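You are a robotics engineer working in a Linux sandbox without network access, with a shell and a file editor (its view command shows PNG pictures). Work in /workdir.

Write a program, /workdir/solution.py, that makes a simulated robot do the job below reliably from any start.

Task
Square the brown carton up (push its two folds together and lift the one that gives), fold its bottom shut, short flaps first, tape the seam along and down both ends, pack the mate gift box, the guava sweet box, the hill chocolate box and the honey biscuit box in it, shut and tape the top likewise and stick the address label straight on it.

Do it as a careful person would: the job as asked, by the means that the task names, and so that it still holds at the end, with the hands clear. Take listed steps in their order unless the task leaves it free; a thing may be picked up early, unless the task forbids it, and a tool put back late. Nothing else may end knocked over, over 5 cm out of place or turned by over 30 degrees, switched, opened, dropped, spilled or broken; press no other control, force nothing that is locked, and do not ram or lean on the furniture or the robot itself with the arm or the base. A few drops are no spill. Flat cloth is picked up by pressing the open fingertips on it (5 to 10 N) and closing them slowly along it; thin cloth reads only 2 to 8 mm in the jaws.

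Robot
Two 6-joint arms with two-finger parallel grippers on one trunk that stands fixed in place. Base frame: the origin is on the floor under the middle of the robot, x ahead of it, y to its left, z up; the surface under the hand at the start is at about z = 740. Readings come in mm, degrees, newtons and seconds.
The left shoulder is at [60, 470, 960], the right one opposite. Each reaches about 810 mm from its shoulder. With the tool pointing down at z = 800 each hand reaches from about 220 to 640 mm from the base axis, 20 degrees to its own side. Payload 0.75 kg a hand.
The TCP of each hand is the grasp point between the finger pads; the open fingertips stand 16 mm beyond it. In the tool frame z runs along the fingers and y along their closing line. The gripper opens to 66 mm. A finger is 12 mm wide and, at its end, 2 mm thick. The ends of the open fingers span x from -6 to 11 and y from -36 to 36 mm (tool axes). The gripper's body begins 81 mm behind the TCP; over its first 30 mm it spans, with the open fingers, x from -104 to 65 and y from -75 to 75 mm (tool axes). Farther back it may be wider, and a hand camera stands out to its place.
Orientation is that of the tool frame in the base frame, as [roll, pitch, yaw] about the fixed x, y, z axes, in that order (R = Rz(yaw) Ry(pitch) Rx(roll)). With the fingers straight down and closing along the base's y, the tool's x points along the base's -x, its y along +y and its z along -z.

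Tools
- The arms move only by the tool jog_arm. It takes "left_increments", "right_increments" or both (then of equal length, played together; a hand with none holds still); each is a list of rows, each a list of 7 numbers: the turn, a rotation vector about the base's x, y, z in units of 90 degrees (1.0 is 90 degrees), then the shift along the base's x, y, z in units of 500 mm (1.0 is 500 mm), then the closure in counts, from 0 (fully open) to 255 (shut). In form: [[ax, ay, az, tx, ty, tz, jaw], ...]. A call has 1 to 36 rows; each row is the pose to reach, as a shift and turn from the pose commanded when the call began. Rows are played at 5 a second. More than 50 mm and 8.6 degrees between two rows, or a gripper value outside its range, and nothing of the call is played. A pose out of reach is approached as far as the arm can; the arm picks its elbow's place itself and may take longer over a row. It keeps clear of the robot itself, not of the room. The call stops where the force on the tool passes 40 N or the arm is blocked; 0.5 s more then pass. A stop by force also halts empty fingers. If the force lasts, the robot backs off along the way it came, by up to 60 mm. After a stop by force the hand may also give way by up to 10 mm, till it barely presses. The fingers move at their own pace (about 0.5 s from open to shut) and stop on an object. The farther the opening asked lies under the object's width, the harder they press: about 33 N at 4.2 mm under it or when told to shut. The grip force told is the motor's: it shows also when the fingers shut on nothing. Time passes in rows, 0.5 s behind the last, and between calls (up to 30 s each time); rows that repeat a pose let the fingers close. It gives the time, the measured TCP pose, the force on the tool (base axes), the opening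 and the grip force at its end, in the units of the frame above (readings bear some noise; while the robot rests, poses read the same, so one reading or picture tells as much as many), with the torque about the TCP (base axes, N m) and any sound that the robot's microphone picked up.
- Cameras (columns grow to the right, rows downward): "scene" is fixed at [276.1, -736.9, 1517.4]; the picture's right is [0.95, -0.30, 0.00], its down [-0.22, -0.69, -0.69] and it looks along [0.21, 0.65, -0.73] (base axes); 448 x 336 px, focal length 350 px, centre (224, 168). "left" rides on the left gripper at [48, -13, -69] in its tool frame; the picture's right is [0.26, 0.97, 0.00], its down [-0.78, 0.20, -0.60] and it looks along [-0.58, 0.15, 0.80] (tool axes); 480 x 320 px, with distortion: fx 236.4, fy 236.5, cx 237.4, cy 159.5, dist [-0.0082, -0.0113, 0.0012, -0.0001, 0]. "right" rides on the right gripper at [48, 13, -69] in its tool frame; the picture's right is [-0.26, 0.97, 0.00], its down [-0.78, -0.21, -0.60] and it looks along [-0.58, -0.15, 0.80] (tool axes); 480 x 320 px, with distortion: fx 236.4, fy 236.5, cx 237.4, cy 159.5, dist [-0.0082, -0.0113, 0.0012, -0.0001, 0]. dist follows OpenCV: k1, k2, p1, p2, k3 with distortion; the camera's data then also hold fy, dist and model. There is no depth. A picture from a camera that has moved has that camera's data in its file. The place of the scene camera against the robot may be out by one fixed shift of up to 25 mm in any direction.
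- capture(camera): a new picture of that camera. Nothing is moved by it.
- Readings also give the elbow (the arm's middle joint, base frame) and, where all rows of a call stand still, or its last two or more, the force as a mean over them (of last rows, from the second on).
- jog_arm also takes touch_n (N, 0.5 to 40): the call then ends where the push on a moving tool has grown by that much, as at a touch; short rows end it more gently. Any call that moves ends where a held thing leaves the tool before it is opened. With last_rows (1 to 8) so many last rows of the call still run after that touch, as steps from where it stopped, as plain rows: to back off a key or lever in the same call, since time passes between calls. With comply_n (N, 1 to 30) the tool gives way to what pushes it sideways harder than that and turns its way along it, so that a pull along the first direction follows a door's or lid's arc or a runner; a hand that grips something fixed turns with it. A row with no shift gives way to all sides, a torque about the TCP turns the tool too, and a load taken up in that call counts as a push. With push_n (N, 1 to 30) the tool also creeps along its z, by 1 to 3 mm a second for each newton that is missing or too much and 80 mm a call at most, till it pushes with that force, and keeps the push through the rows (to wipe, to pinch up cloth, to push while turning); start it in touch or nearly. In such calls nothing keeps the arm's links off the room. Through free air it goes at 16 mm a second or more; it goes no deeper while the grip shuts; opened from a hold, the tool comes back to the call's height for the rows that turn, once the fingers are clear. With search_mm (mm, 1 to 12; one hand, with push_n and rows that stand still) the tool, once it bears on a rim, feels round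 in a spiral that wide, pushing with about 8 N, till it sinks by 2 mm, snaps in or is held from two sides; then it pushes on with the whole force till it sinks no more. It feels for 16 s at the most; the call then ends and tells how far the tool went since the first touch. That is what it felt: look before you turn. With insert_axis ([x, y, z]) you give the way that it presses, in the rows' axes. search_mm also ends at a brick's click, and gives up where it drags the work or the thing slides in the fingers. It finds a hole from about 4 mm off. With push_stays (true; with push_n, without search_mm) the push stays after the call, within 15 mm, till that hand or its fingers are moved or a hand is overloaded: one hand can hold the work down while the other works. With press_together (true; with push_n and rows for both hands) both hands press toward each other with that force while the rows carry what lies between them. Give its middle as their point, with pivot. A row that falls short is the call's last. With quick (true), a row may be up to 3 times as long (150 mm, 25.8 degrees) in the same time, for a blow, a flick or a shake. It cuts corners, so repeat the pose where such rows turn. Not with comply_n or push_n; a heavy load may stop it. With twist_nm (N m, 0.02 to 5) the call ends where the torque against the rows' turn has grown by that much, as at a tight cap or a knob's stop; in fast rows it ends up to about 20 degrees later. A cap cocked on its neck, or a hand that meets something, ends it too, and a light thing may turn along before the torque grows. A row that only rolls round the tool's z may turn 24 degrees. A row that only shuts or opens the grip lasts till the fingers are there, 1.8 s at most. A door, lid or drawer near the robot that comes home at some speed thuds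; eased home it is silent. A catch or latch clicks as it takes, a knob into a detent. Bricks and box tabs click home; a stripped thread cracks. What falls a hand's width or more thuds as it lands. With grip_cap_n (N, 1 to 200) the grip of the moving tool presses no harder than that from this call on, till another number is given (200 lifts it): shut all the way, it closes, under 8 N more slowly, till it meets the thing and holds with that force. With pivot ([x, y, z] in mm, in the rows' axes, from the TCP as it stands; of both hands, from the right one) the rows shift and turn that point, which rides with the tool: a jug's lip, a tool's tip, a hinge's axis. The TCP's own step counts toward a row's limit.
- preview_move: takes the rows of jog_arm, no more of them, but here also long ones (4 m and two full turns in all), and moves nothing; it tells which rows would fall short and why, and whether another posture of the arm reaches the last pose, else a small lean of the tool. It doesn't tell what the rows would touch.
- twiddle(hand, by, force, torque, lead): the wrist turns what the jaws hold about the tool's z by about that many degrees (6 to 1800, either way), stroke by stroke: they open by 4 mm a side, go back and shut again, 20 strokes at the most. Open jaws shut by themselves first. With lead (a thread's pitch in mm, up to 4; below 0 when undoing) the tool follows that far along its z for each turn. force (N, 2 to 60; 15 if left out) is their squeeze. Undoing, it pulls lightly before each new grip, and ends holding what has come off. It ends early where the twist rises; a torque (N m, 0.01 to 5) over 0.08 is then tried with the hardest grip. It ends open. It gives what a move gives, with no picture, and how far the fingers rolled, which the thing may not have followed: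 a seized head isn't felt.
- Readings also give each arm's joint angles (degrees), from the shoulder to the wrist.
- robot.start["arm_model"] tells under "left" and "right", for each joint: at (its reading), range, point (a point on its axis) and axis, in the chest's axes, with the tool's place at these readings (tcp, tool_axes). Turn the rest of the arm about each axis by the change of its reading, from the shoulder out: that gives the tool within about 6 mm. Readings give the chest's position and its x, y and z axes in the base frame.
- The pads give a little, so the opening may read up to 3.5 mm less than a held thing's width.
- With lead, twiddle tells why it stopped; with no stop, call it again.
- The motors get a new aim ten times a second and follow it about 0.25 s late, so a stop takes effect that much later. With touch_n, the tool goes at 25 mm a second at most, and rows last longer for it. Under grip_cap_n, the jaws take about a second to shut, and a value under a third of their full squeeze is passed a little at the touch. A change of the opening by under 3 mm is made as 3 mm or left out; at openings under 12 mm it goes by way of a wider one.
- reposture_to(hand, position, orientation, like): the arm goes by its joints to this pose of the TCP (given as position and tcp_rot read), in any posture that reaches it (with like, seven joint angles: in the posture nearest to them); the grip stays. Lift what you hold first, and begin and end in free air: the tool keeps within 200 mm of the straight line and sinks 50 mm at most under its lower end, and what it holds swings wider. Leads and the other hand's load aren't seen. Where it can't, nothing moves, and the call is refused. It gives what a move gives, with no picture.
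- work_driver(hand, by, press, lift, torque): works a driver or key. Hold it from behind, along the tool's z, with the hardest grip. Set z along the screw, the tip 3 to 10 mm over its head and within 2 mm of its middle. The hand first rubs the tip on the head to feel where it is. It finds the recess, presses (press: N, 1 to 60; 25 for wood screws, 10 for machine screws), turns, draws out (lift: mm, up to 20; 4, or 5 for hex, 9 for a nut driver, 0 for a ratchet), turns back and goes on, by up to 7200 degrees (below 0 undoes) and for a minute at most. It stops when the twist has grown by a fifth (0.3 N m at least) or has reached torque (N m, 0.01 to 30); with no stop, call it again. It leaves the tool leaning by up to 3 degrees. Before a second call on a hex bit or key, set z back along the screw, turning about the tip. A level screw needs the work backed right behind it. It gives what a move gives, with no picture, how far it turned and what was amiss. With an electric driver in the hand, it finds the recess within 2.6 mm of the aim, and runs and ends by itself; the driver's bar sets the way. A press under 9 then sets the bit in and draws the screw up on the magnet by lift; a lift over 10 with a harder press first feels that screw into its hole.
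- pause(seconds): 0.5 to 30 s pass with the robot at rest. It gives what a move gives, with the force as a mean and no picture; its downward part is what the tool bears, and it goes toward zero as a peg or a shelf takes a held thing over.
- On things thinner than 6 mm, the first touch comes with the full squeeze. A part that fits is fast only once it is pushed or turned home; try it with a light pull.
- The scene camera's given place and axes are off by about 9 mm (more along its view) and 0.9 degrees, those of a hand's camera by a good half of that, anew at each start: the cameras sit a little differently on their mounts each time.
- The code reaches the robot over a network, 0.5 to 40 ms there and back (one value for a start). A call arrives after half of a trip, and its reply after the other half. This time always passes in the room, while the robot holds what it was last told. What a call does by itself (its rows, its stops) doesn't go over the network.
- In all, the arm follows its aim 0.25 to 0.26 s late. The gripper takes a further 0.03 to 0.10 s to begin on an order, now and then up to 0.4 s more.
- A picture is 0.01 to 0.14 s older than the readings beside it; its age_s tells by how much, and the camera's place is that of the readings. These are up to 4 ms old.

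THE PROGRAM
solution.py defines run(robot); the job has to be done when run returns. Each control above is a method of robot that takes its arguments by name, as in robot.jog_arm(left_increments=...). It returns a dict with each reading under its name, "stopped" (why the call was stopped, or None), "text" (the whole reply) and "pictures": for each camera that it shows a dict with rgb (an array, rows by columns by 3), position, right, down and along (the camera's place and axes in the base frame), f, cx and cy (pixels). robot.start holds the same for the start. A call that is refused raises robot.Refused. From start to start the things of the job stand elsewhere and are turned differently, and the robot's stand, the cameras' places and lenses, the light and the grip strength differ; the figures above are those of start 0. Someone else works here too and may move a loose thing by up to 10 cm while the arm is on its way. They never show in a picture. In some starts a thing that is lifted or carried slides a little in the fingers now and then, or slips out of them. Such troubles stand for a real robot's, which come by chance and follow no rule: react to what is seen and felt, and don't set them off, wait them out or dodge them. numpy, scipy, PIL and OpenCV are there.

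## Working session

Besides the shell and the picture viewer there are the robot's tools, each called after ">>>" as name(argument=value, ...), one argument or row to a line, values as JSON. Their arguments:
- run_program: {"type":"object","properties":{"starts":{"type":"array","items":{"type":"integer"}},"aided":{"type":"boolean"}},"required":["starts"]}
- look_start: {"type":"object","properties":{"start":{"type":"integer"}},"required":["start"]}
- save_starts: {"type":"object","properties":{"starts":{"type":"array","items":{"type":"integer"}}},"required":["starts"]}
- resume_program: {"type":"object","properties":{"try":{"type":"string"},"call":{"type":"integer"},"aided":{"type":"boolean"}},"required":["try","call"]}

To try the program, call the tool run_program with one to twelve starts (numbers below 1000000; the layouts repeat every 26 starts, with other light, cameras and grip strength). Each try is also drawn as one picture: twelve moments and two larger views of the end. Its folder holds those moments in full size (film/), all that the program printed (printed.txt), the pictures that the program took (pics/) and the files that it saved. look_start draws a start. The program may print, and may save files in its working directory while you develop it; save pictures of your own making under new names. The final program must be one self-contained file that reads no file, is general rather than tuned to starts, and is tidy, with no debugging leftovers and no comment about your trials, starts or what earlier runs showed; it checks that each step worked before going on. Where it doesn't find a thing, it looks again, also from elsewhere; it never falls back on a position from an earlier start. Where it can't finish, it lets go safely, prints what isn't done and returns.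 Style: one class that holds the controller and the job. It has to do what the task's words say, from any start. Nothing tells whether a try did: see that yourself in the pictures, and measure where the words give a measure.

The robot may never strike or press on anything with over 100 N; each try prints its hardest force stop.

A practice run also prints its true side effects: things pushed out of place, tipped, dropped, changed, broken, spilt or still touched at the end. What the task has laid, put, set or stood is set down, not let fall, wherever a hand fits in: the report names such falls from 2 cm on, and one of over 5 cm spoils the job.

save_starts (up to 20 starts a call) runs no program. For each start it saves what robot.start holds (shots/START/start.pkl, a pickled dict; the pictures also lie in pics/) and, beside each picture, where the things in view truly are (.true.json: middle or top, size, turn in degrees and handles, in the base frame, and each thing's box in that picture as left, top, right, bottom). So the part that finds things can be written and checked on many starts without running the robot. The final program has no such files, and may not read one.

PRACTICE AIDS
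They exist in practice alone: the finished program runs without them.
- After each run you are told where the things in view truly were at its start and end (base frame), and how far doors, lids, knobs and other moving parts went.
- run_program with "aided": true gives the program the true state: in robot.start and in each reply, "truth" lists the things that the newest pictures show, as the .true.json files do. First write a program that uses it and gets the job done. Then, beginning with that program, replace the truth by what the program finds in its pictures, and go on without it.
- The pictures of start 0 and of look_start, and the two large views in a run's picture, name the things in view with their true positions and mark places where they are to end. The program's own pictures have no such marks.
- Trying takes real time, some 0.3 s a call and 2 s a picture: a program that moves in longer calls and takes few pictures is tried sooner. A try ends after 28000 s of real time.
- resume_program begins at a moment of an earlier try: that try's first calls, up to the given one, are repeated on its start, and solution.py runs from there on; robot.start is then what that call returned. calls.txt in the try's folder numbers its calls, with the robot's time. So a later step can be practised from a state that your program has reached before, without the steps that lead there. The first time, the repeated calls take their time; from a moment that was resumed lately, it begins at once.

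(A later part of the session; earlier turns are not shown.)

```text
truly, at the end (base frame, mm): brown carton middle [418.0, 7.0, 876.0], turned 154.0 degrees; mate gift box middle [285.0, 292.0, 760.0], turned 91.0 degrees; guava sweet box middle [431.0, 334.0, 757.0], turned -89.0 degrees; hill chocolate box middle [299.0, 155.0, 753.0], turned 0.0 degrees; honey biscuit box middle [576.0, 262.0, 760.0], turned 90.0 degrees; address label middle [568.0, 49.0, 815.0], turned -103.0 degrees; brown carton back bottom flap middle [356.0, -118.0, 954.0], turned to 51.5 degrees (shut 90.0, open 0.0); brown carton front bottom flap middle [403.0, -23.0, 954.0], turned to 51.7 degrees (shut 90.0, open 0.0); brown carton back wall middle [341.0, -149.0, 876.0], turned to 90.1 degrees (shut 90.0, open 0.0); brown carton right bottom flap middle [309.0, -36.0, 925.0], turned to 87.4 degrees (shut 90.0, open 0.0); brown carton left bottom flap middle [450.0, -105.0, 925.0], turned to 87.4 degrees (shut 90.0, open 0.0); brown carton right wall middle [270.0, -17.0, 876.0], turned to 89.9 degrees (shut 90.0, open 0.0); brown carton left wall middle [489.0, -124.0, 876.0], turned to 89.9 degrees (shut 90.0, open 0.0); brown carton back top flap middle [341.0, -149.0, 783.0], turned to 0.0 degrees (shut 90.0, open 0.0); brown carton front top flap middle [417.0, 6.0, 783.0], turned to 1.6 degrees (shut 90.0, open 0.0); brown carton right top flap middle [270.0, -17.0, 787.0], turned to 0.2 degrees (shut 90.0, open 0.0)
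truly, parts that move: brown carton front top flap turns from 90 (shut) to 0 (open) degrees: 0 at the start, -0.1 to 1.6 on the way, 1.6 at the end; brown carton left top flap turns from 90 (shut) to 0 (open) degrees: 0 at the start, -1 to 1.5 on the way, 1 at the end; brown carton back top flap turns from 90 (shut) to 0 (open) degrees: 0 at the start, -0.4 to 4.2 on the way, 0 at the end; brown carton left wall turns from 90 (shut) to 0 (open) degrees: 2 at the start, 2 to 135 on the way, 89.9 at the end; brown carton back wall turns from 90 (shut) to 0 (open) degrees: 178 at the start, 45 to 178 on the way, 90.1 at the end; brown carton right top flap turns from 90 (shut) to 0 (open) degrees: -0 at the start, -0.1 to 0.6 on the way, 0.2 at the end; brown carton right wall turns from 90 (shut) to 0 (open) degrees: 2 at the start, 2 to 135 on the way, 89.9 at the end; brown carton front bottom flap turns from 90 (shut) to 0 (open) degrees: 0 at the start, -1.8 to 90.3 on the way, 51.7 at the end
== step 0 find the things: call 0, sim 0, wall 0
== step 1 make room: call 15, sim 10, wall 53
== step 2 square the carton up: call 53, sim 61, wall 288
== step 3 stand it up: call 419, sim 502, wall 1682
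== step 4 fold the short bottom flaps: call 430, sim 522, wall 1736
== step 5 fold the long bottom flaps: call 443, sim 537, wall 1795
== step 6 tape the bottom: call 453, sim 563, wall 1899
FAILED at call 489 0f, wall %.0f'%(k,steps[k][0],link.n,j.now['time_s'],time.time()-t0)); steps[k][1]()
                                                                                                                                                                                 ~~~~~~~~~~~^^
  File "/workdir/job.py", line 1531, in <lambda>
    (f'fold the long {side} flaps', self.fold_long_flaps), (f'tape the {side}', lambda: self.tape(tab))]
                                                                                        ~~~~~~~~~^^^^^
  File "/workdir/job.py", line 1370, in tape
    raise RuntimeError('the tape does not lie all along the seam')
RuntimeError: the tape does not lie all along the seam

start 6: the program ran to its end; ended at 409 s after 291 calls; force stops 6, the hardest at 56 N; side effects: none; picture: runs/090_start6/film.png
truly, at the start (base frame, mm): brown carton middle [370.0, -215.0, 742.0], turned -90.0 degrees; mate gift box middle [280.0, -25.0, 760.0], turned 0.0 degrees; brown carton inside top [325.0, -215.0, 828.0], turned -90.0 degrees; guava sweet box middle [307.0, 71.0, 757.0], turned -127.0 degrees; hill chocolate box middle [415.0, -25.0, 753.0], turned 0.0 degrees; honey biscuit box middle [456.0, 152.0, 760.0], turned 101.0 degrees; address label middle [540.0, 30.0, 815.0], turned -90.0 degrees; brown carton back wall middle [370.0, -385.0, 752.0], turned to 178.0 degrees (shut 90.0, open 0.0); brown carton back top flap middle [464.0, -385.0, 752.0], turned to 0.0 degrees (shut 90.0, open 0.0); brown carton right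 wall middle [370.0, -420.0, 745.0], turned to 2.0 degrees (shut 90.0, open 0.0); brown carton right top flap middle [460.0, -420.0, 745.0], turned to -0.0 degrees (shut 90.0, open 0.0); brown carton front top flap middle [464.0, -215.0, 742.0], turned to 0.0 degrees (shut 90.0, open 0.0); brown carton left wall middle [370.0, -180.0, 749.0], turned to 2.0 degrees (shut 90.0, open 0.0); brown carton back bottom flap middle [276.0, -385.0, 752.0], turned to 0.0 degrees (shut 90.0, open 0.0); brown carton left top flap middle [460.0, -180.0, 749.0], turned to 0.0 degrees (shut 90.0, open 0.0); brown carton right bottom flap middle [280.0, -420.0, 745.0], turned to -0.0 degrees (shut 90.0, open 0.0)
truly, at the end (base frame, mm): brown carton middle [359.0, 56.0, 802.0], turned -5.0 degrees; guava sweet box middle [348.0, 162.0, 757.0], turned -90.0 degrees; hill chocolate box middle [559.0, 177.0, 753.0], turned 90.0 degrees; honey biscuit box middle [456.0, 152.0, 760.0], turned 101.0 degrees; address label middle [540.0, 30.0, 815.0], turned -90.0 degrees; brown carton back wall middle [351.0, -117.0, 803.0], turned to 92.3 degrees (shut 90.0, open 0.0); brown carton front top flap middle [367.0, 55.0, 896.0], turned to 1.0 degrees (shut 90.0, open 0.0); brown carton back top flap middle [359.0, -117.0, 896.0], turned to 0.6 degrees (shut 90.0, open 0.0); brown carton back bottom flap middle [350.0, -74.0, 752.0], turned to 90.2 degrees (shut 90.0, open 0.0); brown carton front bottom flap middle [351.0, 13.0, 752.0], turned to 90.2 degrees (shut 90.0, open 0.0); brown carton left wall middle [234.0, -21.0, 813.0], turned to 87.7 degrees (shut 90.0, open 0.0); brown carton left top flap middle [242.0, -21.0, 903.0], turned to 1.2 degrees (shut 90.0, open 0.0); brown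 carton right bottom flap middle [429.0, -38.0, 749.0], turned to 89.9 degrees (shut 90.0, open 0.0); brown carton right wall middle [476.0, -41.0, 792.0], turned to 87.7 degrees (shut 90.0, open 0.0); brown carton right top flap middle [483.0, -41.0, 881.0], turned to 0.5 degrees (shut 90.0, open 0.0); label feeder middle [566.0, 30.0, 777.0], turned -90.0 degrees
truly, parts that move: brown carton back wall turns from 90 (shut) to 0 (open) degrees: 178 at the start, 45 to 178 on the way, 92.3 at the end; brown carton back top flap turns from 90 (shut) to 0 (open) degrees: 0 at the start, -2.7 to 6.8 on the way, 0.6 at the end; brown carton right wall turns from 90 (shut) to 0 (open) degrees: 2 at the start, 2 to 135 on the way, 87.7 at the end; brown carton right top flap turns from 90 (shut) to 0 (open) degrees: -0 at the start, -0 to 0.6 on the way, 0.5 at the end; brown carton front top flap turns from 90 (shut) to 0 (open) degrees: 0 at the start, -0.2 to 2.3 on the way, 1 at the end; brown carton left wall turns from 90 (shut) to 0 (open) degrees: 2 at the start, 2 to 135 on the way, 87.7 at the end; brown carton back bottom flap turns from 90 (shut) to 0 (open) degrees: 0 at the start, -3.4 to 90.2 on the way, 90.2 at the end; brown carton left top flap turns from 90 (shut) to 0 (open) degrees: 0 at the start, -1.2 to 1.2 on the way, 1.2 at the end
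== step 0 find the things: call 0, sim 0, wall 0
== step 1 make room: call 15, sim 10, wall 57
== step 2 square the carton up: call 55, sim 64, wall 273
== step 3 stand it up: call 208, sim 259, wall 967
== step 4 fold the short bottom flaps: call 220, sim 280, wall 1037
== step 5 fold the long bottom flaps: call 233, sim 295, wall 1092
== step 6 tape the bottom: call 243, sim 320, wall 1188
== step 7 turn it over: call 273, sim 384, wall 1371
FAILED at call 290                                                                                                                                                                               ~~~~~~~~~~~^^
  File "/workdir/job.py", line 1411, in turn_over
    self.carry((start, 884, -90, 0), (start, 915, -100, 0), (start, 925, -135, 0), (end, 890, -180, -4),
    ~~~~~~~~~~^^^^^^^^^^^^^^^^^^^^^^^^^^^^^^^^^^^^^^^^^^^^^^^^^^^^^^^^^^^^^^^^^^^^^^^^^^^^^^^^^^^^^^^^^^
               (end, 840, -180, -8), (end, 821, -180, -20))
               ^^^^^^^^^^^^^^^^^^^^^^^^^^^^^^^^^^^^^^^^^^^^
  File "/workdir/job.py", line 1392, in carry
    raise RuntimeError('the carton has slipped')
RuntimeError: the carton has slipped

start 7: the program ran to its end; ended at 399 s after 331 calls; force stops 7, the hardest at 48 N; side effects: none; picture: runs/090_start7/film.png
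truly, at the start (base frame, mm): brown carton middle [439.0, -205.0, 742.0], turned -92.0 degrees; mate gift box middle [318.0, -27.0, 760.0], turned -4.0 degrees; brown carton inside top [394.0, -203.0, 828.0], turned -92.0 degrees; guava sweet box middle [358.0, 186.0, 757.0], turned -2.0 degrees; hill chocolate box middle [471.0, 8.0, 753.0], turned -81.0 degrees; honey biscuit box middle [355.0, 84.0, 760.0], turned 12.0 degrees; address label middle [572.0, 84.0, 815.0], turned -86.0 degrees; brown carton front bottom flap middle [345.0, -202.0, 742.0], turned to 0.0 degrees (shut 90.0, open 0.0); brown carton left bottom flap middle [350.0, -167.0, 749.0], turned to 0.0 degrees (shut 90.0, open 0.0); brown carton left wall middle [440.0, -170.0, 749.0], turned to 2.0 degrees (shut 90.0, open 0.0); brown carton back bottom flap middle [339.0, -371.0, 752.0], turned to 0.0 degrees (shut 90.0, open 0.0); brown carton back wall middle [433.0, -374.0, 752.0], turned to 178.0 degrees (shut 90.0, open 0.0); brown carton left top flap middle [530.0, -173.0, 749.0], turned to 0.0 degrees (shut 90.0, open 0.0); brown carton front top flap middle [533.0, -208.0, 742.0], turned to 0.0 degrees (shut 90.0, open 0.0); brown carton back top flap middle [527.0, -378.0, 752.0], turned to 0.0 degrees (shut 90.0, open 0.0); leaflet middle [736.0, -223.0, 873.0], turned -108.0 degrees
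truly, at the end (base frame, mm): brown carton middle [374.0, -122.0, 742.0], turned -90.0 degrees; mate gift box middle [445.0, 238.0, 760.0], turned -179.0 degrees; brown carton inside top [329.0, -122.0, 828.0], turned -90.0 degrees; hill chocolate box middle [344.0, 269.0, 753.0], turned -89.0 degrees; address label middle [572.0, 84.0, 815.0], turned -86.0 degrees; brown carton right wall middle [373.0, -327.0, 745.0], turned to 2.0 degrees (shut 90.0, open 0.0); brown carton left wall middle [374.0, -87.0, 749.0], turned to 2.0 degrees (shut 90.0, open 0.0); brown carton back wall middle [373.0, -292.0, 752.0], turned to 178.0 degrees (shut 90.0, open 0.0); brown carton right top flap middle [463.0, -327.0, 745.0], turned to 0.1 degrees (shut 90.0, open 0.0); brown carton left top flap middle [464.0, -87.0, 748.0], turned to 0.2 degrees (shut 90.0, open 0.0); brown carton left bottom flap middle [284.0, -86.0, 749.0], turned to 0.0 degrees (shut 90.0, open 0.0); brown carton back bottom flap middle [279.0, -291.0, 751.0], turned to 0.4 degrees (shut 90.0, open 0.0); brown carton back top flap middle [467.0, -292.0, 751.0], turned to 0.2 degrees (shut 90.0, open 0.0); brown carton front top flap middle [468.0, -122.0, 742.0], turned to 0.0 degrees (shut 90.0, open 0.0); brown carton front bottom flap middle [280.0, -121.0, 742.0], turned to 0.0 degrees (shut 90.0, open 0.0); label feeder middle [598.0, 86.0, 777.0], turned -86.0 degrees
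truly, parts that move: brown carton front bottom flap turns from 90 (shut) to 0 (open) degrees: 0 at the start, 0 to 0.7 on the way, 0 at the end; brown carton left bottom flap turns from 90 (shut) to 0 (open) degrees: 0 at the start, -0.6 to 0.2 on the way, 0 at the end; brown carton left wall turns from 90 (shut) to 0 (open) degrees: 2 at the start, 2 to 2 on the way, 2 at the end; brown carton back bottom flap turns from 90 (shut) to 0 (open) degrees: 0 at the start, -0.3 to 0.4 on the way, 0.4 at the end; brown carton back wall turns from 90 (shut) to 0 (open) degrees: 178 at the start, 178 to 178 on the way, 178 at the end; brown carton left top flap turns from 90 (shut) to 0 (open) degrees: 0 at the start, -1.2 to 0.2 on the way, 0.2 at the end; brown carton front top flap turns from 90 (shut) to 0 (open) degrees: 0 at the start, 0 to 1.1 on the way, 0 at the end; brown carton back top flap turns from 90 (shut) to 0 (open) degrees: 0 at the start, -0.5 to 0.3 on the way, 0.2 at the end
== step 0 find the things: call 0, sim 0, wall 0
== step 1 make room: call 15, sim 10, wall 54
== step 2 square the carton up: call 55, sim 63, wall 283
FAILED at call 330 Traceback (most recent call last):
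  File "/workdir/devrun.py", line 72, in main
    check(k); link.more={1:'box',2:'box',8:'box',12:'address'}.get(k); say('== step %d %s: call %d, sim %.0f, wall %.0f'%(k,steps[k][0],link.n,j.now['time_s'],time.time()-t0)); steps[k][1]()
                                                                                                                                                                                 ~~~~~~~~~~~^^
  File "/workdir/job.py", line 1100, in square_up
    raise RuntimeError('the carton does not open')
RuntimeError: the carton does not open

start 8: the program ran to its end; ended at 116 s after 113 calls; force stops 0; side effects: none; picture: runs/090_start8/film.png
truly, at the start (base frame, mm): brown carton middle [380.0, -300.0, 742.0], turned -79.0 degrees; mate gift box middle [313.0, -84.0, 760.0], turned 12.0 degrees; brown carton inside top [336.0, -309.0, 828.0], turned -79.0 degrees; guava sweet box middle [387.0, 151.0, 757.0], turned 157.0 degrees; hill chocolate box middle [454.0, -103.0, 753.0], turned -156.0 degrees; honey biscuit box middle [456.0, 20.0, 760.0], turned 30.0 degrees; address label middle [613.0, -59.0, 815.0], turned -62.0 degrees; brown carton back wall middle [413.0, -467.0, 752.0], turned to 178.0 degrees (shut 90.0, open 0.0); brown carton back top flap middle [505.0, -449.0, 752.0], turned to 0.0 degrees (shut 90.0, open 0.0); brown carton back bottom flap middle [321.0, -485.0, 752.0], turned to 0.0 degrees (shut 90.0, open 0.0); brown carton front top flap middle [472.0, -282.0, 742.0], turned to 0.0 degrees (shut 90.0, open 0.0); brown carton left wall middle [373.0, -266.0, 749.0], turned to 2.0 degrees (shut 90.0, open 0.0); brown carton left top flap middle [462.0, -248.0, 749.0], turned to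 0.0 degrees (shut 90.0, open 0.0); brown carton front bottom flap middle [288.0, -318.0, 742.0], turned to 0.0 degrees (shut 90.0, open 0.0); brown carton left bottom flap middle [285.0, -283.0, 749.0], turned to 0.0 degrees (shut 90.0, open 0.0); red tape gun middle [520.0, -660.0, 769.0], turned 8.0 degrees
truly, at the end (base frame, mm): brown carton middle [380.0, -300.0, 742.0], turned -79.0 degrees; mate gift box middle [314.0, -89.0, 760.0], turned 7.0 degrees; brown carton inside top [336.0, -309.0, 828.0], turned -79.0 degrees; guava sweet box middle [339.0, 161.0, 757.0], turned 75.0 degrees; hill chocolate box middle [454.0, -103.0, 753.0], turned -156.0 degrees; honey biscuit box middle [475.0, 145.0, 760.0], turned 90.0 degrees; address label middle [613.0, -59.0, 815.0], turned -62.0 degrees; brown carton left wall middle [373.0, -266.0, 749.0], turned to 2.0 degrees (shut 90.0, open 0.0); brown carton left bottom flap middle [285.0, -283.0, 749.0], turned to 0.0 degrees (shut 90.0, open 0.0); brown carton left top flap middle [462.0, -248.0, 749.0], turned to 0.0 degrees (shut 90.0, open 0.0); brown carton front bottom flap middle [288.0, -318.0, 742.0], turned to 0.0 degrees (shut 90.0, open 0.0); brown carton front top flap middle [472.0, -282.0, 742.0], turned to 0.0 degrees (shut 90.0, open 0.0); brown carton back bottom flap middle [321.0, -485.0, 752.0], turned to 0.0 degrees (shut 90.0, open 0.0); brown carton back wall middle [413.0, -467.0, 752.0], turned to 178.0 degrees (shut 90.0, open 0.0); label feeder middle [636.0, -46.0, 777.0], turned -62.0 degrees; brown carton back top flap middle [505.0, -449.0, 752.0], turned to 0.0 degrees (shut 90.0, open 0.0)
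truly, parts that move: brown carton back wall turns from 90 (shut) to 0 (open) degrees: 178 at the start, 178 to 178 on the way, 178 at the end; brown carton back top flap turns from 90 (shut) to 0 (open) degrees: 0 at the start, 0 to 0 on the way, 0 at the end; brown carton back bottom flap turns from 90 (shut) to 0 (open) degrees: 0 at the start, 0 to 0 on the way, 0 at the end; brown carton front top flap turns from 90 (shut) to 0 (open) degrees: 0 at the start, 0 to 0 on the way, 0 at the end; brown carton left wall turns from 90 (shut) to 0 (open) degrees: 2 at the start, 2 to 2 on the way, 2 at the end; brown carton left top flap turns from 90 (shut) to 0 (open) degrees: 0 at the start, 0 to 0 on the way, 0 at the end; brown carton front bottom flap turns from 90 (shut) to 0 (open) degrees: 0 at the start, 0 to 0 on the way, 0 at the end; brown carton left bottom flap turns from 90 (shut) to 0 (open) degrees: 0 at the start, 0 to 0 on the way, 0 at the end
== step 0 find the things: call 0, sim 0, wall 0
== step 1 make room: call 15, sim 11, wall 55
FAILED at call 112 Traceback (most recent call last):
  File "/workdir/devrun.py", line 72, in main
    check(k); link.more={1:'box',2:'box',8:'box',12:'address'}.get(k); say('== step %d %s: call %d, sim %.0f, wall %.0f'%(k,steps[k][0],link.n,j.now['time_s'],time.time()-t0)); steps[k][1]()
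                                                                                                                                                                                 ~~~~~~~~~~~^^
  File "/workdir/job.py", line 941, in make_room
    raise RuntimeError('a box is in the way and cannot be moved')
RuntimeError: a box is in the way and cannot be moved

start 11: the program ran to its end; ended at 414 s after 334 calls; force stops 38, the hardest at 51 N; side effects: none; picture: runs/090_start11/film.png
truly, at the start (base frame, mm): brown carton middle [420.0, -115.0, 742.0], turned -90.0 degrees; mate gift box middle [330.0, 75.0, 760.0], turned 0.0 degrees; brown carton inside top [375.0, -115.0, 828.0], turned -90.0 degrees; guava sweet box middle [341.0, 250.0, 757.0], turned -101.0 degrees; hill chocolate box middle [469.0, 135.0, 753.0], turned 170.0 degrees; honey biscuit box middle [518.0, 261.0, 760.0], turned -157.0 degrees; address label middle [590.0, 130.0, 815.0], turned -90.0 degrees; brown carton left bottom flap middle [330.0, -80.0, 749.0], turned to 0.0 degrees (shut 90.0, open 0.0); brown carton front bottom flap middle [326.0, -115.0, 742.0], turned to 0.0 degrees (shut 90.0, open 0.0); brown carton left wall middle [420.0, -80.0, 749.0], turned to 2.0 degrees (shut 90.0, open 0.0); brown carton left top flap middle [510.0, -80.0, 749.0], turned to 0.0 degrees (shut 90.0, open 0.0); brown carton front top flap middle [514.0, -115.0, 742.0], turned to 0.0 degrees (shut 90.0, open 0.0); brown carton back bottom flap middle [326.0, -285.0, 752.0], turned to 0.0 degrees (shut 90.0, open 0.0); brown carton back wall middle [420.0, -285.0, 752.0], turned to 178.0 degrees (shut 90.0, open 0.0); brown carton right bottom flap middle [330.0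, -320.0, 745.0], turned to -0.0 degrees (shut 90.0, open 0.0); brown carton right wall middle [420.0, -320.0, 745.0], turned to 2.0 degrees (shut 90.0, open 0.0)
truly, at the end (base frame, mm): brown carton middle [393.0, -90.0, 742.0], turned -91.0 degrees; mate gift box middle [345.0, 390.0, 760.0], turned 90.0 degrees; guava sweet box middle [341.0, 250.0, 757.0], turned -101.0 degrees; hill chocolate box middle [447.0, 362.0, 753.0], turned 90.0 degrees; honey biscuit box middle [518.0, 261.0, 760.0], turned -157.0 degrees; address label middle [590.0, 130.0, 815.0], turned -90.0 degrees; brown carton left wall middle [394.0, -55.0, 749.0], turned to 2.0 degrees (shut 90.0, open 0.0); brown carton left top flap middle [484.0, -56.0, 749.0], turned to -0.1 degrees (shut 90.0, open 0.0); brown carton right wall middle [389.0, -295.0, 745.0], turned to 2.0 degrees (shut 90.0, open 0.0); brown carton left bottom flap middle [304.0, -53.0, 749.0], turned to 0.0 degrees (shut 90.0, open 0.0); brown carton right top flap middle [479.0, -297.0, 745.0], turned to 0.3 degrees (shut 90.0, open 0.0); brown carton back wall middle [390.0, -260.0, 752.0], turned to 178.0 degrees (shut 90.0, open 0.0); red tape gun middle [444.0, -556.0, 769.0], turned 10.0 degrees; brown carton right bottom flap middle [299.0, -293.0, 745.0], turned to 0.0 degrees (shut 90.0, open 0.0); brown carton front bottom flap middle [300.0, -88.0, 742.0], turned to 0.1 degrees (shut 90.0, open 0.0); brown carton back top flap middle [484.0, -262.0, 752.0], turned to -0.2 degrees (shut 90.0, open 0.0)
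truly, parts that move: brown carton left bottom flap turns from 90 (shut) to 0 (open) degrees: 0 at the start, -0.7 to 0.2 on the way, 0 at the end; brown carton front bottom flap turns from 90 (shut) to 0 (open) degrees: 0 at the start, 0 to 0.7 on the way, 0.1 at the end; brown carton left wall turns from 90 (shut) to 0 (open) degrees: 2 at the start, 2 to 2 on the way, 2 at the end; brown carton left top flap turns from 90 (shut) to 0 (open) degrees: 0 at the start, -0.8 to 0.3 on the way, -0.1 at the end; brown carton front top flap turns from 90 (shut) to 0 (open) degrees: 0 at the start, -0.1 to 1 on the way, 0.4 at the end; brown carton back bottom flap turns from 90 (shut) to 0 (open) degrees: 0 at the start, -0.2 to 0.2 on the way, -0.2 at the end; brown carton back wall turns from 90 (shut) to 0 (open) degrees: 178 at the start, 178 to 178 on the way, 178 at the end; brown carton right bottom flap turns from 90 (shut) to 0 (open) degrees: -0 at the start, -0 to 0.3 on the way, 0 at the end
== step 0 find the things: call 0, sim 0, wall 0
== step 1 make room: call 15, sim 10, wall 49
== step 2 square the carton up: call 33, sim 35, wall 157
FAILED at call 333 Traceback (most recent call last):
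  File "/workdir/devrun.py", line 72, in main
    check(k); link.more={1:'box',2:'box',8:'box',12:'address'}.get(k); say('== step %d %s: call %d, sim %.0f, wall %.0f'%(k,steps[k][0],link.n,j.now['time_s'],time.time()-t0)); steps[k][1]()
                                                                                                                                                                                 ~~~~~~~~~~~^^
  File "/workdir/job.py", line 1100, in square_up
    raise RuntimeError('the carton does not open')
RuntimeError: the carton does not open

start 16: the program ran to its end; ended at 414 s after 343 calls; force stops 56, the hardest at 61 N; side effects: none; picture: runs/090_start16/film.png
truly, at the start (base frame, mm): mate gift box middle [247.0, 227.0, 760.0], turned -108.0 degrees; brown carton inside top [275.0, -65.0, 828.0], turned -90.0 degrees; guava sweet box middle [417.0, 314.0, 757.0], turned -87.0 degrees; hill chocolate box middle [356.0, 89.0, 753.0], turned 175.0 degrees; honey biscuit box middle [365.0, 225.0, 760.0], turned 0.0 degrees; address label middle [490.0, 180.0, 815.0], turned -90.0 degrees; label feeder middle [516.0, 180.0, 777.0], turned -90.0 degrees; brown carton left wall middle [320.0, -30.0, 749.0], turned to 2.0 degrees (shut 90.0, open 0.0); brown carton left bottom flap middle [230.0, -30.0, 749.0], turned to 0.0 degrees (shut 90.0, open 0.0); brown carton front bottom flap middle [226.0, -65.0, 742.0], turned to 0.0 degrees (shut 90.0, open 0.0); brown carton left top flap middle [410.0, -30.0, 749.0], turned to 0.0 degrees (shut 90.0, open 0.0); brown carton front top flap middle [414.0, -65.0, 742.0], turned to 0.0 degrees (shut 90.0, open 0.0); brown carton back wall middle [320.0, -235.0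, 752.0], turned to 178.0 degrees (shut 90.0, open 0.0); brown carton back bottom flap middle [226.0, -235.0, 752.0], turned to 0.0 degrees (shut 90.0, open 0.0); brown carton back top flap middle [414.0, -235.0, 752.0], turned to 0.0 degrees (shut 90.0, open 0.0)
truly, at the end (base frame, mm): brown carton middle [369.0, -44.0, 742.0], turned -92.0 degrees; mate gift box middle [238.0, 229.0, 760.0], turned -106.0 degrees; brown carton inside top [324.0, -42.0, 828.0], turned -92.0 degrees; guava sweet box middle [417.0, 314.0, 757.0], turned -87.0 degrees; hill chocolate box middle [314.0, 357.0, 753.0], turned -90.0 degrees; honey biscuit box middle [510.0, 328.0, 760.0], turned 89.0 degrees; address label middle [490.0, 180.0, 815.0], turned -90.0 degrees; brown carton left wall middle [370.0, -9.0, 749.0], turned to 2.0 degrees (shut 90.0, open 0.0); brown carton left top flap middle [460.0, -12.0, 749.0], turned to -0.1 degrees (shut 90.0, open 0.0); brown carton left bottom flap middle [280.0, -5.0, 749.0], turned to 0.1 degrees (shut 90.0, open 0.0); red tape gun middle [344.0, -506.0, 769.0], turned 10.0 degrees; brown carton right wall middle [361.0, -249.0, 745.0], turned to 2.0 degrees (shut 90.0, open 0.0); label feeder middle [516.0, 180.0, 777.0], turned -90.0 degrees; brown carton front bottom flap middle [275.0, -40.0, 742.0], turned to 0.3 degrees (shut 90.0, open 0.0); brown carton back wall middle [363.0, -214.0, 752.0], turned to 178.0 degrees (shut 90.0, open 0.0); brown carton right top flap middle [451.0, -252.0, 745.0], turned to 0.3 degrees (shut 90.0, open 0.0)
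truly, parts that move: brown carton left wall turns from 90 (shut) to 0 (open) degrees: 2 at the start, 2 to 2 on the way, 2 at the end; brown carton left bottom flap turns from 90 (shut) to 0 (open) degrees: 0 at the start, -0.5 to 0.1 on the way, 0.1 at the end; brown carton front bottom flap turns from 90 (shut) to 0 (open) degrees: 0 at the start, 0 to 0.3 on the way, 0.3 at the end; brown carton left top flap turns from 90 (shut) to 0 (open) degrees: 0 at the start, -0.7 to 0 on the way, -0.1 at the end; brown carton front top flap turns from 90 (shut) to 0 (open) degrees: 0 at the start, 0 to 0.6 on the way, 0.4 at the end; brown carton back wall turns from 90 (shut) to 0 (open) degrees: 178 at the start, 178 to 178 on the way, 178 at the end; brown carton back bottom flap turns from 90 (shut) to 0 (open) degrees: 0 at the start, -0.1 to 0.3 on the way, -0.1 at the end; brown carton back top flap turns from 90 (shut) to 0 (open) degrees: 0 at the start, -0.5 to 0.2 on the way, 0.2 at the end
== step 0 find the things: call 0, sim 0, wall 0
== step 1 make room: call 15, sim 10, wall 44
== step 2 square the carton up: call 48, sim 51, wall 211
FAILED at call 342 Traceback (most recent call last):
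  File "/workdir/devrun.py", line 72, in main
    check(k); link.more={1:'box',2:'box',8:'box',12:'address'}.get(k); say('== step %d %s: call %d, sim %.0f, wall %.0f'%(k,steps[k][0],link.n,j.now['time_s'],time.time()-t0)); steps[k][1]()
                                                                                                                                                                                 ~~~~~~~~~~~^^
  File "/workdir/job.py", line 1100, in square_up
    raise RuntimeError('the carton does not open')
RuntimeError: the carton does not open

start 17: the program ran to its end; ended at 309 s after 215 calls; force stops 3, the hardest at 50 N; side effects: none; picture: runs/090_start17/film.png
truly, at the start (base frame, mm): brown carton middle [370.0, -215.0, 742.0], turned -90.0 degrees; mate gift box middle [280.0, -25.0, 760.0], turned 0.0 degrees; brown carton inside top [325.0, -215.0, 828.0], turned -90.0 degrees; guava sweet box middle [278.0, 112.0, 757.0], turned -129.0 degrees; hill chocolate box middle [422.0, 80.0, 753.0], turned 162.0 degrees; honey biscuit box middle [446.0, 164.0, 760.0], turned 9.0 degrees; address label middle [540.0, 30.0, 815.0], turned -90.0 degrees; brown carton back top flap middle [464.0, -385.0, 752.0], turned to 0.0 degrees (shut 90.0, open 0.0); brown carton back wall middle [370.0, -385.0, 752.0], turned to 178.0 degrees (shut 90.0, open 0.0); brown carton back bottom flap middle [276.0, -385.0, 752.0], turned to 0.0 degrees (shut 90.0, open 0.0); brown carton front top flap middle [464.0, -215.0, 742.0], turned to 0.0 degrees (shut 90.0, open 0.0); brown carton left top flap middle [460.0, -180.0, 749.0], turned to 0.0 degrees (shut 90.0, open 0.0); brown carton left wall middle [370.0, -180.0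, 749.0], turned to 2.0 degrees (shut 90.0, open 0.0); leaflet middle [749.0, -350.0, 873.0], turned -90.0 degrees; brown carton front bottom flap middle [276.0, -215.0, 742.0], turned to 0.0 degrees (shut 90.0, open 0.0); brown carton left bottom flap middle [280.0, -180.0, 749.0], turned to 0.0 degrees (shut 90.0, open 0.0)
truly, at the end (base frame, mm): brown carton middle [411.0, -11.0, 876.0], turned 156.0 degrees; mate gift box middle [560.0, 185.0, 760.0], turned 90.0 degrees; brown carton inside top [376.0, -91.0, 921.0], turned 156.0 degrees; guava sweet box middle [255.0, 165.0, 767.0], turned -134.0 degrees; hill chocolate box middle [333.0, 254.0, 753.0], turned 120.0 degrees; honey biscuit box middle [446.0, 164.0, 760.0], turned 9.0 degrees; address label middle [540.0, 30.0, 815.0], turned -90.0 degrees; brown carton back bottom flap middle [352.0, -128.0, 927.0], turned to 90.0 degrees (shut 90.0, open 0.0); brown carton back wall middle [334.0, -167.0, 876.0], turned to 92.3 degrees (shut 90.0, open 0.0); brown carton left bottom flap middle [445.0, -120.0, 923.0], turned to 90.0 degrees (shut 90.0, open 0.0); brown carton front bottom flap middle [393.0, -51.0, 927.0], turned to 90.2 degrees (shut 90.0, open 0.0); brown carton right bottom flap middle [300.0, -59.0, 923.0], turned to 90.0 degrees (shut 90.0, open 0.0); brown carton right wall middle [261.0, -40.0, 876.0], turned to 87.7 degrees (shut 90.0, open 0.0); brown carton left wall middle [484.0, -139.0, 876.0], turned to 87.7 degrees (shut 90.0, open 0.0); brown carton back top flap middle [335.0, -167.0, 783.0], turned to 0.9 degrees (shut 90.0, open 0.0); brown carton front top flap middle [411.0, -12.0, 783.0], turned to 1.2 degrees (shut 90.0, open 0.0)
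truly, parts that move: brown carton back top flap turns from 90 (shut) to 0 (open) degrees: 0 at the start, -6.3 to 6.2 on the way, 0.9 at the end; brown carton back wall turns from 90 (shut) to 0 (open) degrees: 178 at the start, 45 to 178 on the way, 92.3 at the end; brown carton back bottom flap turns from 90 (shut) to 0 (open) degrees: 0 at the start, -2.8 to 90 on the way, 90 at the end; brown carton front top flap turns from 90 (shut) to 0 (open) degrees: 0 at the start, -0.4 to 1.9 on the way, 1.2 at the end; brown carton left top flap turns from 90 (shut) to 0 (open) degrees: 0 at the start, -0.8 to 10.5 on the way, 1.3 at the end; brown carton left wall turns from 90 (shut) to 0 (open) degrees: 2 at the start, 2 to 135 on the way, 87.7 at the end; brown carton front bottom flap turns from 90 (shut) to 0 (open) degrees: 0 at the start, -2.5 to 90.3 on the way, 90.2 at the end; brown carton left bottom flap turns from 90 (shut) to 0 (open) degrees: 0 at the start, -0.8 to 100.2 on the way, 90 at the end
== step 0 find the things: call 0, sim 0, wall 0
== step 1 make room: call 15, sim 10, wall 44
== step 2 square the carton up: call 40, sim 44, wall 196
== step 3 stand it up: call 123, sim 150, wall 598
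== step 4 fold the short bottom flaps: call 133, sim 169, wall 660
== step 5 fold the long bottom flaps: call 146, sim 184, wall 698
== step 6 tape the bottom: call 156, sim 209, wall 786
FAILED at call 214 0f, wall %.0f'%(k,steps[k][0],link.n,j.now['time_s'],time.time()-t0)); steps[k][1]()
                                                                                                                                                                                 ~~~~~~~~~~~^^
  File "/workdir/job.py", line 1531, in <lambda>
    (f'fold the long {side} flaps', self.fold_long_flaps), (f'tape the {side}', lambda: self.tape(tab))]
                                                                                        ~~~~~~~~~^^^^^
  File "/workdir/job.py", line 1370, in tape
    raise RuntimeError('the tape does not lie all along the seam')
RuntimeError: the tape does not lie all along the seam

start 19: the program ran to its end; ended at 335 s after 281 calls; force stops 22, the hardest at 56 N; side effects: none; picture: runs/090_start19/film.png
truly, at the start (base frame, mm): brown carton middle [408.0, -221.0, 742.0], turned -66.0 degrees; mate gift box middle [266.0, 100.0, 760.0], turned 93.0 degrees; brown carton inside top [368.0, -239.0, 828.0], turned -66.0 degrees; guava sweet box middle [317.0, -18.0, 757.0], turned 32.0 degrees; hill chocolate box middle [373.0, 202.0, 753.0], turned 66.0 degrees; honey biscuit box middle [446.0, -2.0, 760.0], turned -9.0 degrees; address label middle [594.0, -27.0, 815.0], turned -120.0 degrees; brown carton left bottom flap middle [312.0, -226.0, 749.0], turned to 0.0 degrees (shut 90.0, open 0.0); brown carton left wall middle [394.0, -189.0, 749.0], turned to 2.0 degrees (shut 90.0, open 0.0); brown carton left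 top flap middle [476.0, -152.0, 749.0], turned to 0.0 degrees (shut 90.0, open 0.0); brown carton front bottom flap middle [323.0, -260.0, 742.0], turned to 0.0 degrees (shut 90.0, open 0.0); label feeder middle [616.0, -40.0, 777.0], turned -120.0 degrees; brown carton front top flap middle [494.0, -182.0, 742.0], turned to 0.0 degrees (shut 90.0, open 0.0); brown carton back bottom flap middle [393.0, -414.0, 752.0], turned to 0.0 degrees (shut 90.0, open 0.0); brown carton back wall middle [478.0, -376.0, 752.0], turned to 178.0 degrees (shut 90.0, open 0.0); brown carton back top flap middle [564.0, -337.0, 752.0], turned to 0.0 degrees (shut 90.0, open 0.0)
truly, at the end (base frame, mm): brown carton middle [367.0, -11.0, 742.0], turned -99.0 degrees; mate gift box middle [489.0, 191.0, 760.0], turned 75.0 degrees; guava sweet box middle [591.0, 184.0, 757.0], turned 74.0 degrees; hill chocolate box middle [381.0, 274.0, 753.0], turned 89.0 degrees; honey biscuit box middle [276.0, 212.0, 760.0], turned -106.0 degrees; address label middle [594.0, -27.0, 815.0], turned -120.0 degrees; brown carton left wall middle [373.0, 24.0, 749.0], turned to 2.0 degrees (shut 90.0, open 0.0); brown carton left top flap middle [462.0, 9.0, 749.0], turned to 0.0 degrees (shut 90.0, open 0.0); brown carton left bottom flap middle [284.0, 38.0, 749.0], turned to -0.3 degrees (shut 90.0, open 0.0); brown carton right wall middle [334.0, -213.0, 745.0], turned to 2.0 degrees (shut 90.0, open 0.0); brown carton right top flap middle [423.0, -228.0, 745.0], turned to 0.1 degrees (shut 90.0, open 0.0); brown carton front top flap middle [460.0, -26.0, 742.0], turned to 0.2 degrees (shut 90.0, open 0.0); brown carton back wall middle [340.0, -179.0, 752.0], turned to 178.0 degrees (shut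 90.0, open 0.0); brown carton front bottom flap middle [275.0, 4.0, 742.0], turned to 0.7 degrees (shut 90.0, open 0.0); brown carton back top flap middle [433.0, -194.0, 751.0], turned to 0.2 degrees (shut 90.0, open 0.0); brown carton right bottom flap middle [246.0, -199.0, 745.0], turned to 0.4 degrees (shut 90.0, open 0.0)
truly, parts that move: brown carton left bottom flap turns from 90 (shut) to 0 (open) degrees: 0 at the start, -1.2 to 0.3 on the way, -0.3 at the end; brown carton left wall turns from 90 (shut) to 0 (open) degrees: 2 at the start, 2 to 2 on the way, 2 at the end; brown carton left top flap turns from 90 (shut) to 0 (open) degrees: 0 at the start, -1 to 0 on the way, 0 at the end; brown carton front bottom flap turns from 90 (shut) to 0 (open) degrees: 0 at the start, 0 to 0.7 on the way, 0.7 at the end; brown carton front top flap turns from 90 (shut) to 0 (open) degrees: 0 at the start, 0 to 1.3 on the way, 0.2 at the end; brown carton back bottom flap turns from 90 (shut) to 0 (open) degrees: 0 at the start, -0.5 to 0.4 on the way, -0.2 at the end; brown carton back wall turns from 90 (shut) to 0 (open) degrees: 178 at the start, 178 to 178 on the way, 178 at the end; brown carton back top flap turns from 90 (shut) to 0 (open) degrees: 0 at the start, -1.1 to 0.2 on the way, 0.2 at the end
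== step 0 find the things: call 0, sim 0, wall 0
== step 1 make room: call 15, sim 10, wall 48
== step 2 square the carton up: call 45, sim 49, wall 213
FAILED at call 280 Traceback (most recent call last):
  File "/workdir/devrun.py", line 72, in main
    check(k); link.more={1:'box',2:'box',8:'box',12:'address'}.get(k); say('== step %d %s: call %d, sim %.0f, wall %.0f'%(k,steps[k][0],link.n,j.now['time_s'],time.time()-t0)); steps[k][1]()
                                                                                                                                                                                 ~~~~~~~~~~~^^
  File "/workdir/job.py", line 1100, in square_up
    raise RuntimeError('the carton does not open')
RuntimeError: the carton does not open

start 22: the program ran to its end; ended at 232 s after 153 calls; force stops 3, the hardest at 58 N; side effects: none; picture: runs/090_start22/film.png
truly, at the start (base frame, mm): brown carton middle [324.0, -202.0, 742.0], turned -82.0 degrees; mate gift box middle [280.0, 26.0, 760.0], turned -13.0 degrees; brown carton inside top [280.0, -209.0, 828.0], turned -82.0 degrees; guava sweet box middle [253.0, 120.0, 757.0], turned -9.0 degrees; hill chocolate box middle [419.0, 56.0, 753.0], turned -17.0 degrees; honey biscuit box middle [412.0, 209.0, 760.0], turned -40.0 degrees; address label middle [551.0, 63.0, 815.0], turned -118.0 degrees; brown carton back top flap middle [441.0, -357.0, 752.0], turned to 0.0 degrees (shut 90.0, open 0.0); brown carton back wall middle [348.0, -371.0, 752.0], turned to 178.0 degrees (shut 90.0, open 0.0); brown carton front top flap middle [417.0, -189.0, 742.0], turned to 0.0 degrees (shut 90.0, open 0.0); brown carton left top flap middle [408.0, -155.0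, 749.0], turned to 0.0 degrees (shut 90.0, open 0.0); leaflet middle [724.0, -285.0, 873.0], turned -90.0 degrees; red tape gun middle [439.0, -550.0, 769.0], turned 19.0 degrees; brown carton left wall middle [319.0, -168.0, 749.0], turned to 2.0 degrees (shut 90.0, open 0.0); brown carton back bottom flap middle [255.0, -384.0, 752.0], turned to 0.0 degrees (shut 90.0, open 0.0); brown carton right bottom flap middle [264.0, -418.0, 745.0], turned to -0.0 degrees (shut 90.0, open 0.0)
truly, at the end (base frame, mm): brown carton middle [404.0, -11.0, 876.0], turned 156.0 degrees; mate gift box middle [555.0, 227.0, 760.0], turned -90.0 degrees; guava sweet box middle [285.0, 171.0, 757.0], turned 89.0 degrees; hill chocolate box middle [331.0, 303.0, 753.0], turned -105.0 degrees; honey biscuit box middle [412.0, 209.0, 760.0], turned -40.0 degrees; address label middle [551.0, 63.0, 815.0], turned -118.0 degrees; brown carton back bottom flap middle [340.0, -136.0, 954.0], turned to 51.9 degrees (shut 90.0, open 0.0); brown carton back wall middle [326.0, -167.0, 876.0], turned to 92.1 degrees (shut 90.0, open 0.0); brown carton front bottom flap middle [389.0, -43.0, 953.0], turned to 52.8 degrees (shut 90.0, open 0.0); brown carton left bottom flap middle [437.0, -120.0, 924.0], turned to 88.9 degrees (shut 90.0, open 0.0); brown carton right bottom flap middle [293.0, -58.0, 924.0], turned to 88.8 degrees (shut 90.0, open 0.0); brown carton left wall middle [476.0, -140.0, 876.0], turned to 87.9 degrees (shut 90.0, open 0.0); brown carton right wall middle [254.0, -39.0, 876.0], turned to 87.9 degrees (shut 90.0, open 0.0); brown carton back top flap middle [326.0, -167.0, 783.0], turned to -0.0 degrees (shut 90.0, open 0.0); brown carton front top flap middle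 [403.0, -12.0, 783.0], turned to 1.6 degrees (shut 90.0, open 0.0); brown carton right top flap middle [254.0, -39.0, 787.0], turned to -0.1 degrees (shut 90.0, open 0.0)
truly, parts that move: brown carton back top flap turns from 90 (shut) to 0 (open) degrees: 0 at the start, -12.6 to 2.3 on the way, -0 at the end; brown carton back wall turns from 90 (shut) to 0 (open) degrees: 178 at the start, 45 to 178 on the way, 92.1 at the end; brown carton front top flap turns from 90 (shut) to 0 (open) degrees: 0 at the start, -1.1 to 1.6 on the way, 1.6 at the end; brown carton left top flap turns from 90 (shut) to 0 (open) degrees: 0 at the start, 0 to 18.7 on the way, 5.6 at the end; brown carton left wall turns from 90 (shut) to 0 (open) degrees: 2 at the start, 2 to 135 on the way, 87.9 at the end; brown carton back bottom flap turns from 90 (shut) to 0 (open) degrees: 0 at the start, -2.1 to 89.3 on the way, 51.9 at the end; brown carton right bottom flap turns from 90 (shut) to 0 (open) degrees: -0 at the start, -0.4 to 104.8 on the way, 88.8 at the end; brown carton front bottom flap turns from 90 (shut) to 0 (open) degrees: 0 at the start, -2.2 to 90 on the way, 52.8 at the end
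== step 0 find the things: call 0, sim 0, wall 0
== step 1 make room: call 15, sim 10, wall 52
== step 2 square the carton up: call 44, sim 53, wall 242
== step 3 stand it up: call 82, sim 105, wall 512
== step 4 fold the short bottom flaps: call 93, sim 125, wall 601
== step 5 fold the long bottom flaps: call 106, sim 141, wall 663
== step 6 tape the bottom: call 116, sim 166, wall 763
FAILED at call 152 0f, wall %.0f'%(k,steps[k][0],link.n,j.now['time_s'],time.time()-t0)); steps[k][1]()
                                                                                                                                                                                 ~~~~~~~~~~~^^
  File "/workdir/job.py", line 1531, in <lambda>
    (f'fold the long {side} flaps', self.fold_long_flaps), (f'tape the {side}', lambda: self.tape(tab))]
                                                                                        ~~~~~~~~~^^^^^
  File "/workdir/job.py", line 1370, in tape
    raise RuntimeError('the tape does not lie all along the seam')
RuntimeError: the tape does not lie all along the seam

start 25: the program ran to its end; ended at 428 s after 340 calls; force stops 45, the hardest at 53 N; side effects: none; picture: runs/090_start25/film.png
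truly, at the start (base frame, mm): brown carton middle [339.0, -183.0, 742.0], turned -90.0 degrees; mate gift box middle [279.0, 32.0, 760.0], turned -12.0 degrees; brown carton inside top [294.0, -183.0, 828.0], turned -90.0 degrees; guava sweet box middle [409.0, 66.0, 757.0], turned 112.0 degrees; hill chocolate box middle [534.0, -31.0, 753.0], turned 22.0 degrees; honey biscuit box middle [425.0, 213.0, 760.0], turned 172.0 degrees; address label middle [538.0, 149.0, 815.0], turned -76.0 degrees; brown carton back top flap middle [434.0, -352.0, 752.0], turned to 0.0 degrees (shut 90.0, open 0.0); brown carton front top flap middle [433.0, -182.0, 742.0], turned to 0.0 degrees (shut 90.0, open 0.0); brown carton back wall middle [340.0, -353.0, 752.0], turned to 178.0 degrees (shut 90.0, open 0.0); brown carton left top flap middle [429.0, -147.0, 749.0], turned to 0.0 degrees (shut 90.0, open 0.0); brown carton left wall middle [339.0, -148.0, 749.0], turned to 2.0 degrees (shut 90.0, open 0.0); leaflet middle [721.0, -262.0, 873.0], turned -92.0 degrees; brown carton back bottom flap middle [246.0, -354.0, 752.0], turned to 0.0 degrees (shut 90.0, open 0.0); label feeder middle [564.0, 155.0, 777.0], turned -76.0 degrees; brown carton front bottom flap middle [245.0, -184.0, 742.0], turned to 0.0 degrees (shut 90.0, open 0.0)
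truly, at the end (base frame, mm): brown carton middle [389.0, -97.0, 742.0], turned -92.0 degrees; mate gift box middle [326.0, 308.0, 760.0], turned -89.0 degrees; brown carton inside top [344.0, -95.0, 828.0], turned -92.0 degrees; guava sweet box middle [312.0, 173.0, 757.0], turned 91.0 degrees; hill chocolate box middle [415.0, 339.0, 753.0], turned 90.0 degrees; honey biscuit box middle [425.0, 213.0, 760.0], turned 172.0 degrees; address label middle [556.0, 157.0, 815.0], turned -77.0 degrees; brown carton left wall middle [390.0, -61.0, 749.0], turned to 2.0 degrees (shut 90.0, open 0.0); brown carton left top flap middle [480.0, -64.0, 749.0], turned to -0.6 degrees (shut 90.0, open 0.0); brown carton left bottom flap middle [300.0, -59.0, 749.0], turned to -0.4 degrees (shut 90.0, open 0.0); brown carton right wall middle [383.0, -302.0, 745.0], turned to 2.0 degrees (shut 90.0, open 0.0); brown carton front top flap middle [483.0, -99.0, 742.0], turned to 0.8 degrees (shut 90.0, open 0.0); brown carton right top flap middle [473.0, -304.0, 745.0], turned to 0.6 degrees (shut 90.0, open 0.0); brown carton back wall middle [384.0, -266.0, 752.0], turned to 178.0 degrees (shut 90.0, open 0.0); brown carton front bottom flap middle [295.0, -94.0, 742.0], turned to 0.3 degrees (shut 90.0, open 0.0); brown carton back top flap middle [478.0, -269.0, 752.0], turned to -0.4 degrees (shut 90.0, open 0.0)
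truly, parts that move: brown carton back top flap turns from 90 (shut) to 0 (open) degrees: 0 at the start, -0.9 to 0.6 on the way, -0.4 at the end; brown carton front top flap turns from 90 (shut) to 0 (open) degrees: 0 at the start, 0 to 1.3 on the way, 0.8 at the end; brown carton back wall turns from 90 (shut) to 0 (open) degrees: 178 at the start, 178 to 178 on the way, 178 at the end; brown carton left top flap turns from 90 (shut) to 0 (open) degrees: 0 at the start, -1.3 to 0.1 on the way, -0.6 at the end; brown carton left wall turns from 90 (shut) to 0 (open) degrees: 2 at the start, 2 to 2 on the way, 2 at the end; brown carton back bottom flap turns from 90 (shut) to 0 (open) degrees: 0 at the start, -0.1 to 0.4 on the way, 0.1 at the end; brown carton front bottom flap turns from 90 (shut) to 0 (open) degrees: 0 at the start, 0 to 0.5 on the way, 0.3 at the end; brown carton left bottom flap turns from 90 (shut) to 0 (open) degrees: 0 at the start, -0.6 to 0.3 on the way, -0.4 at the end
== step 0 find the things: call 0, sim 0, wall 0
== step 1 make room: call 15, sim 10, wall 58
== step 2 square the carton up: call 71, sim 82, wall 337
FAILED at call 339 Traceback (most recent call last):
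  File "/workdir/devrun.py", line 72, in main
    check(k); link.more={1:'box',2:'box',8:'box',12:'address'}.get(k); say('== step %d %s: call %d, sim %.0f, wall %.0f'%(k,steps[k][0],link.n,j.now['time_s'],time.time()-t0)); steps[k][1]()
                                                                                                                                                                                 ~~~~~~~~~~~^^
  File "/workdir/job.py", line 1100, in square_up
    raise RuntimeError('the carton does not open')
RuntimeError: the carton does not open
```

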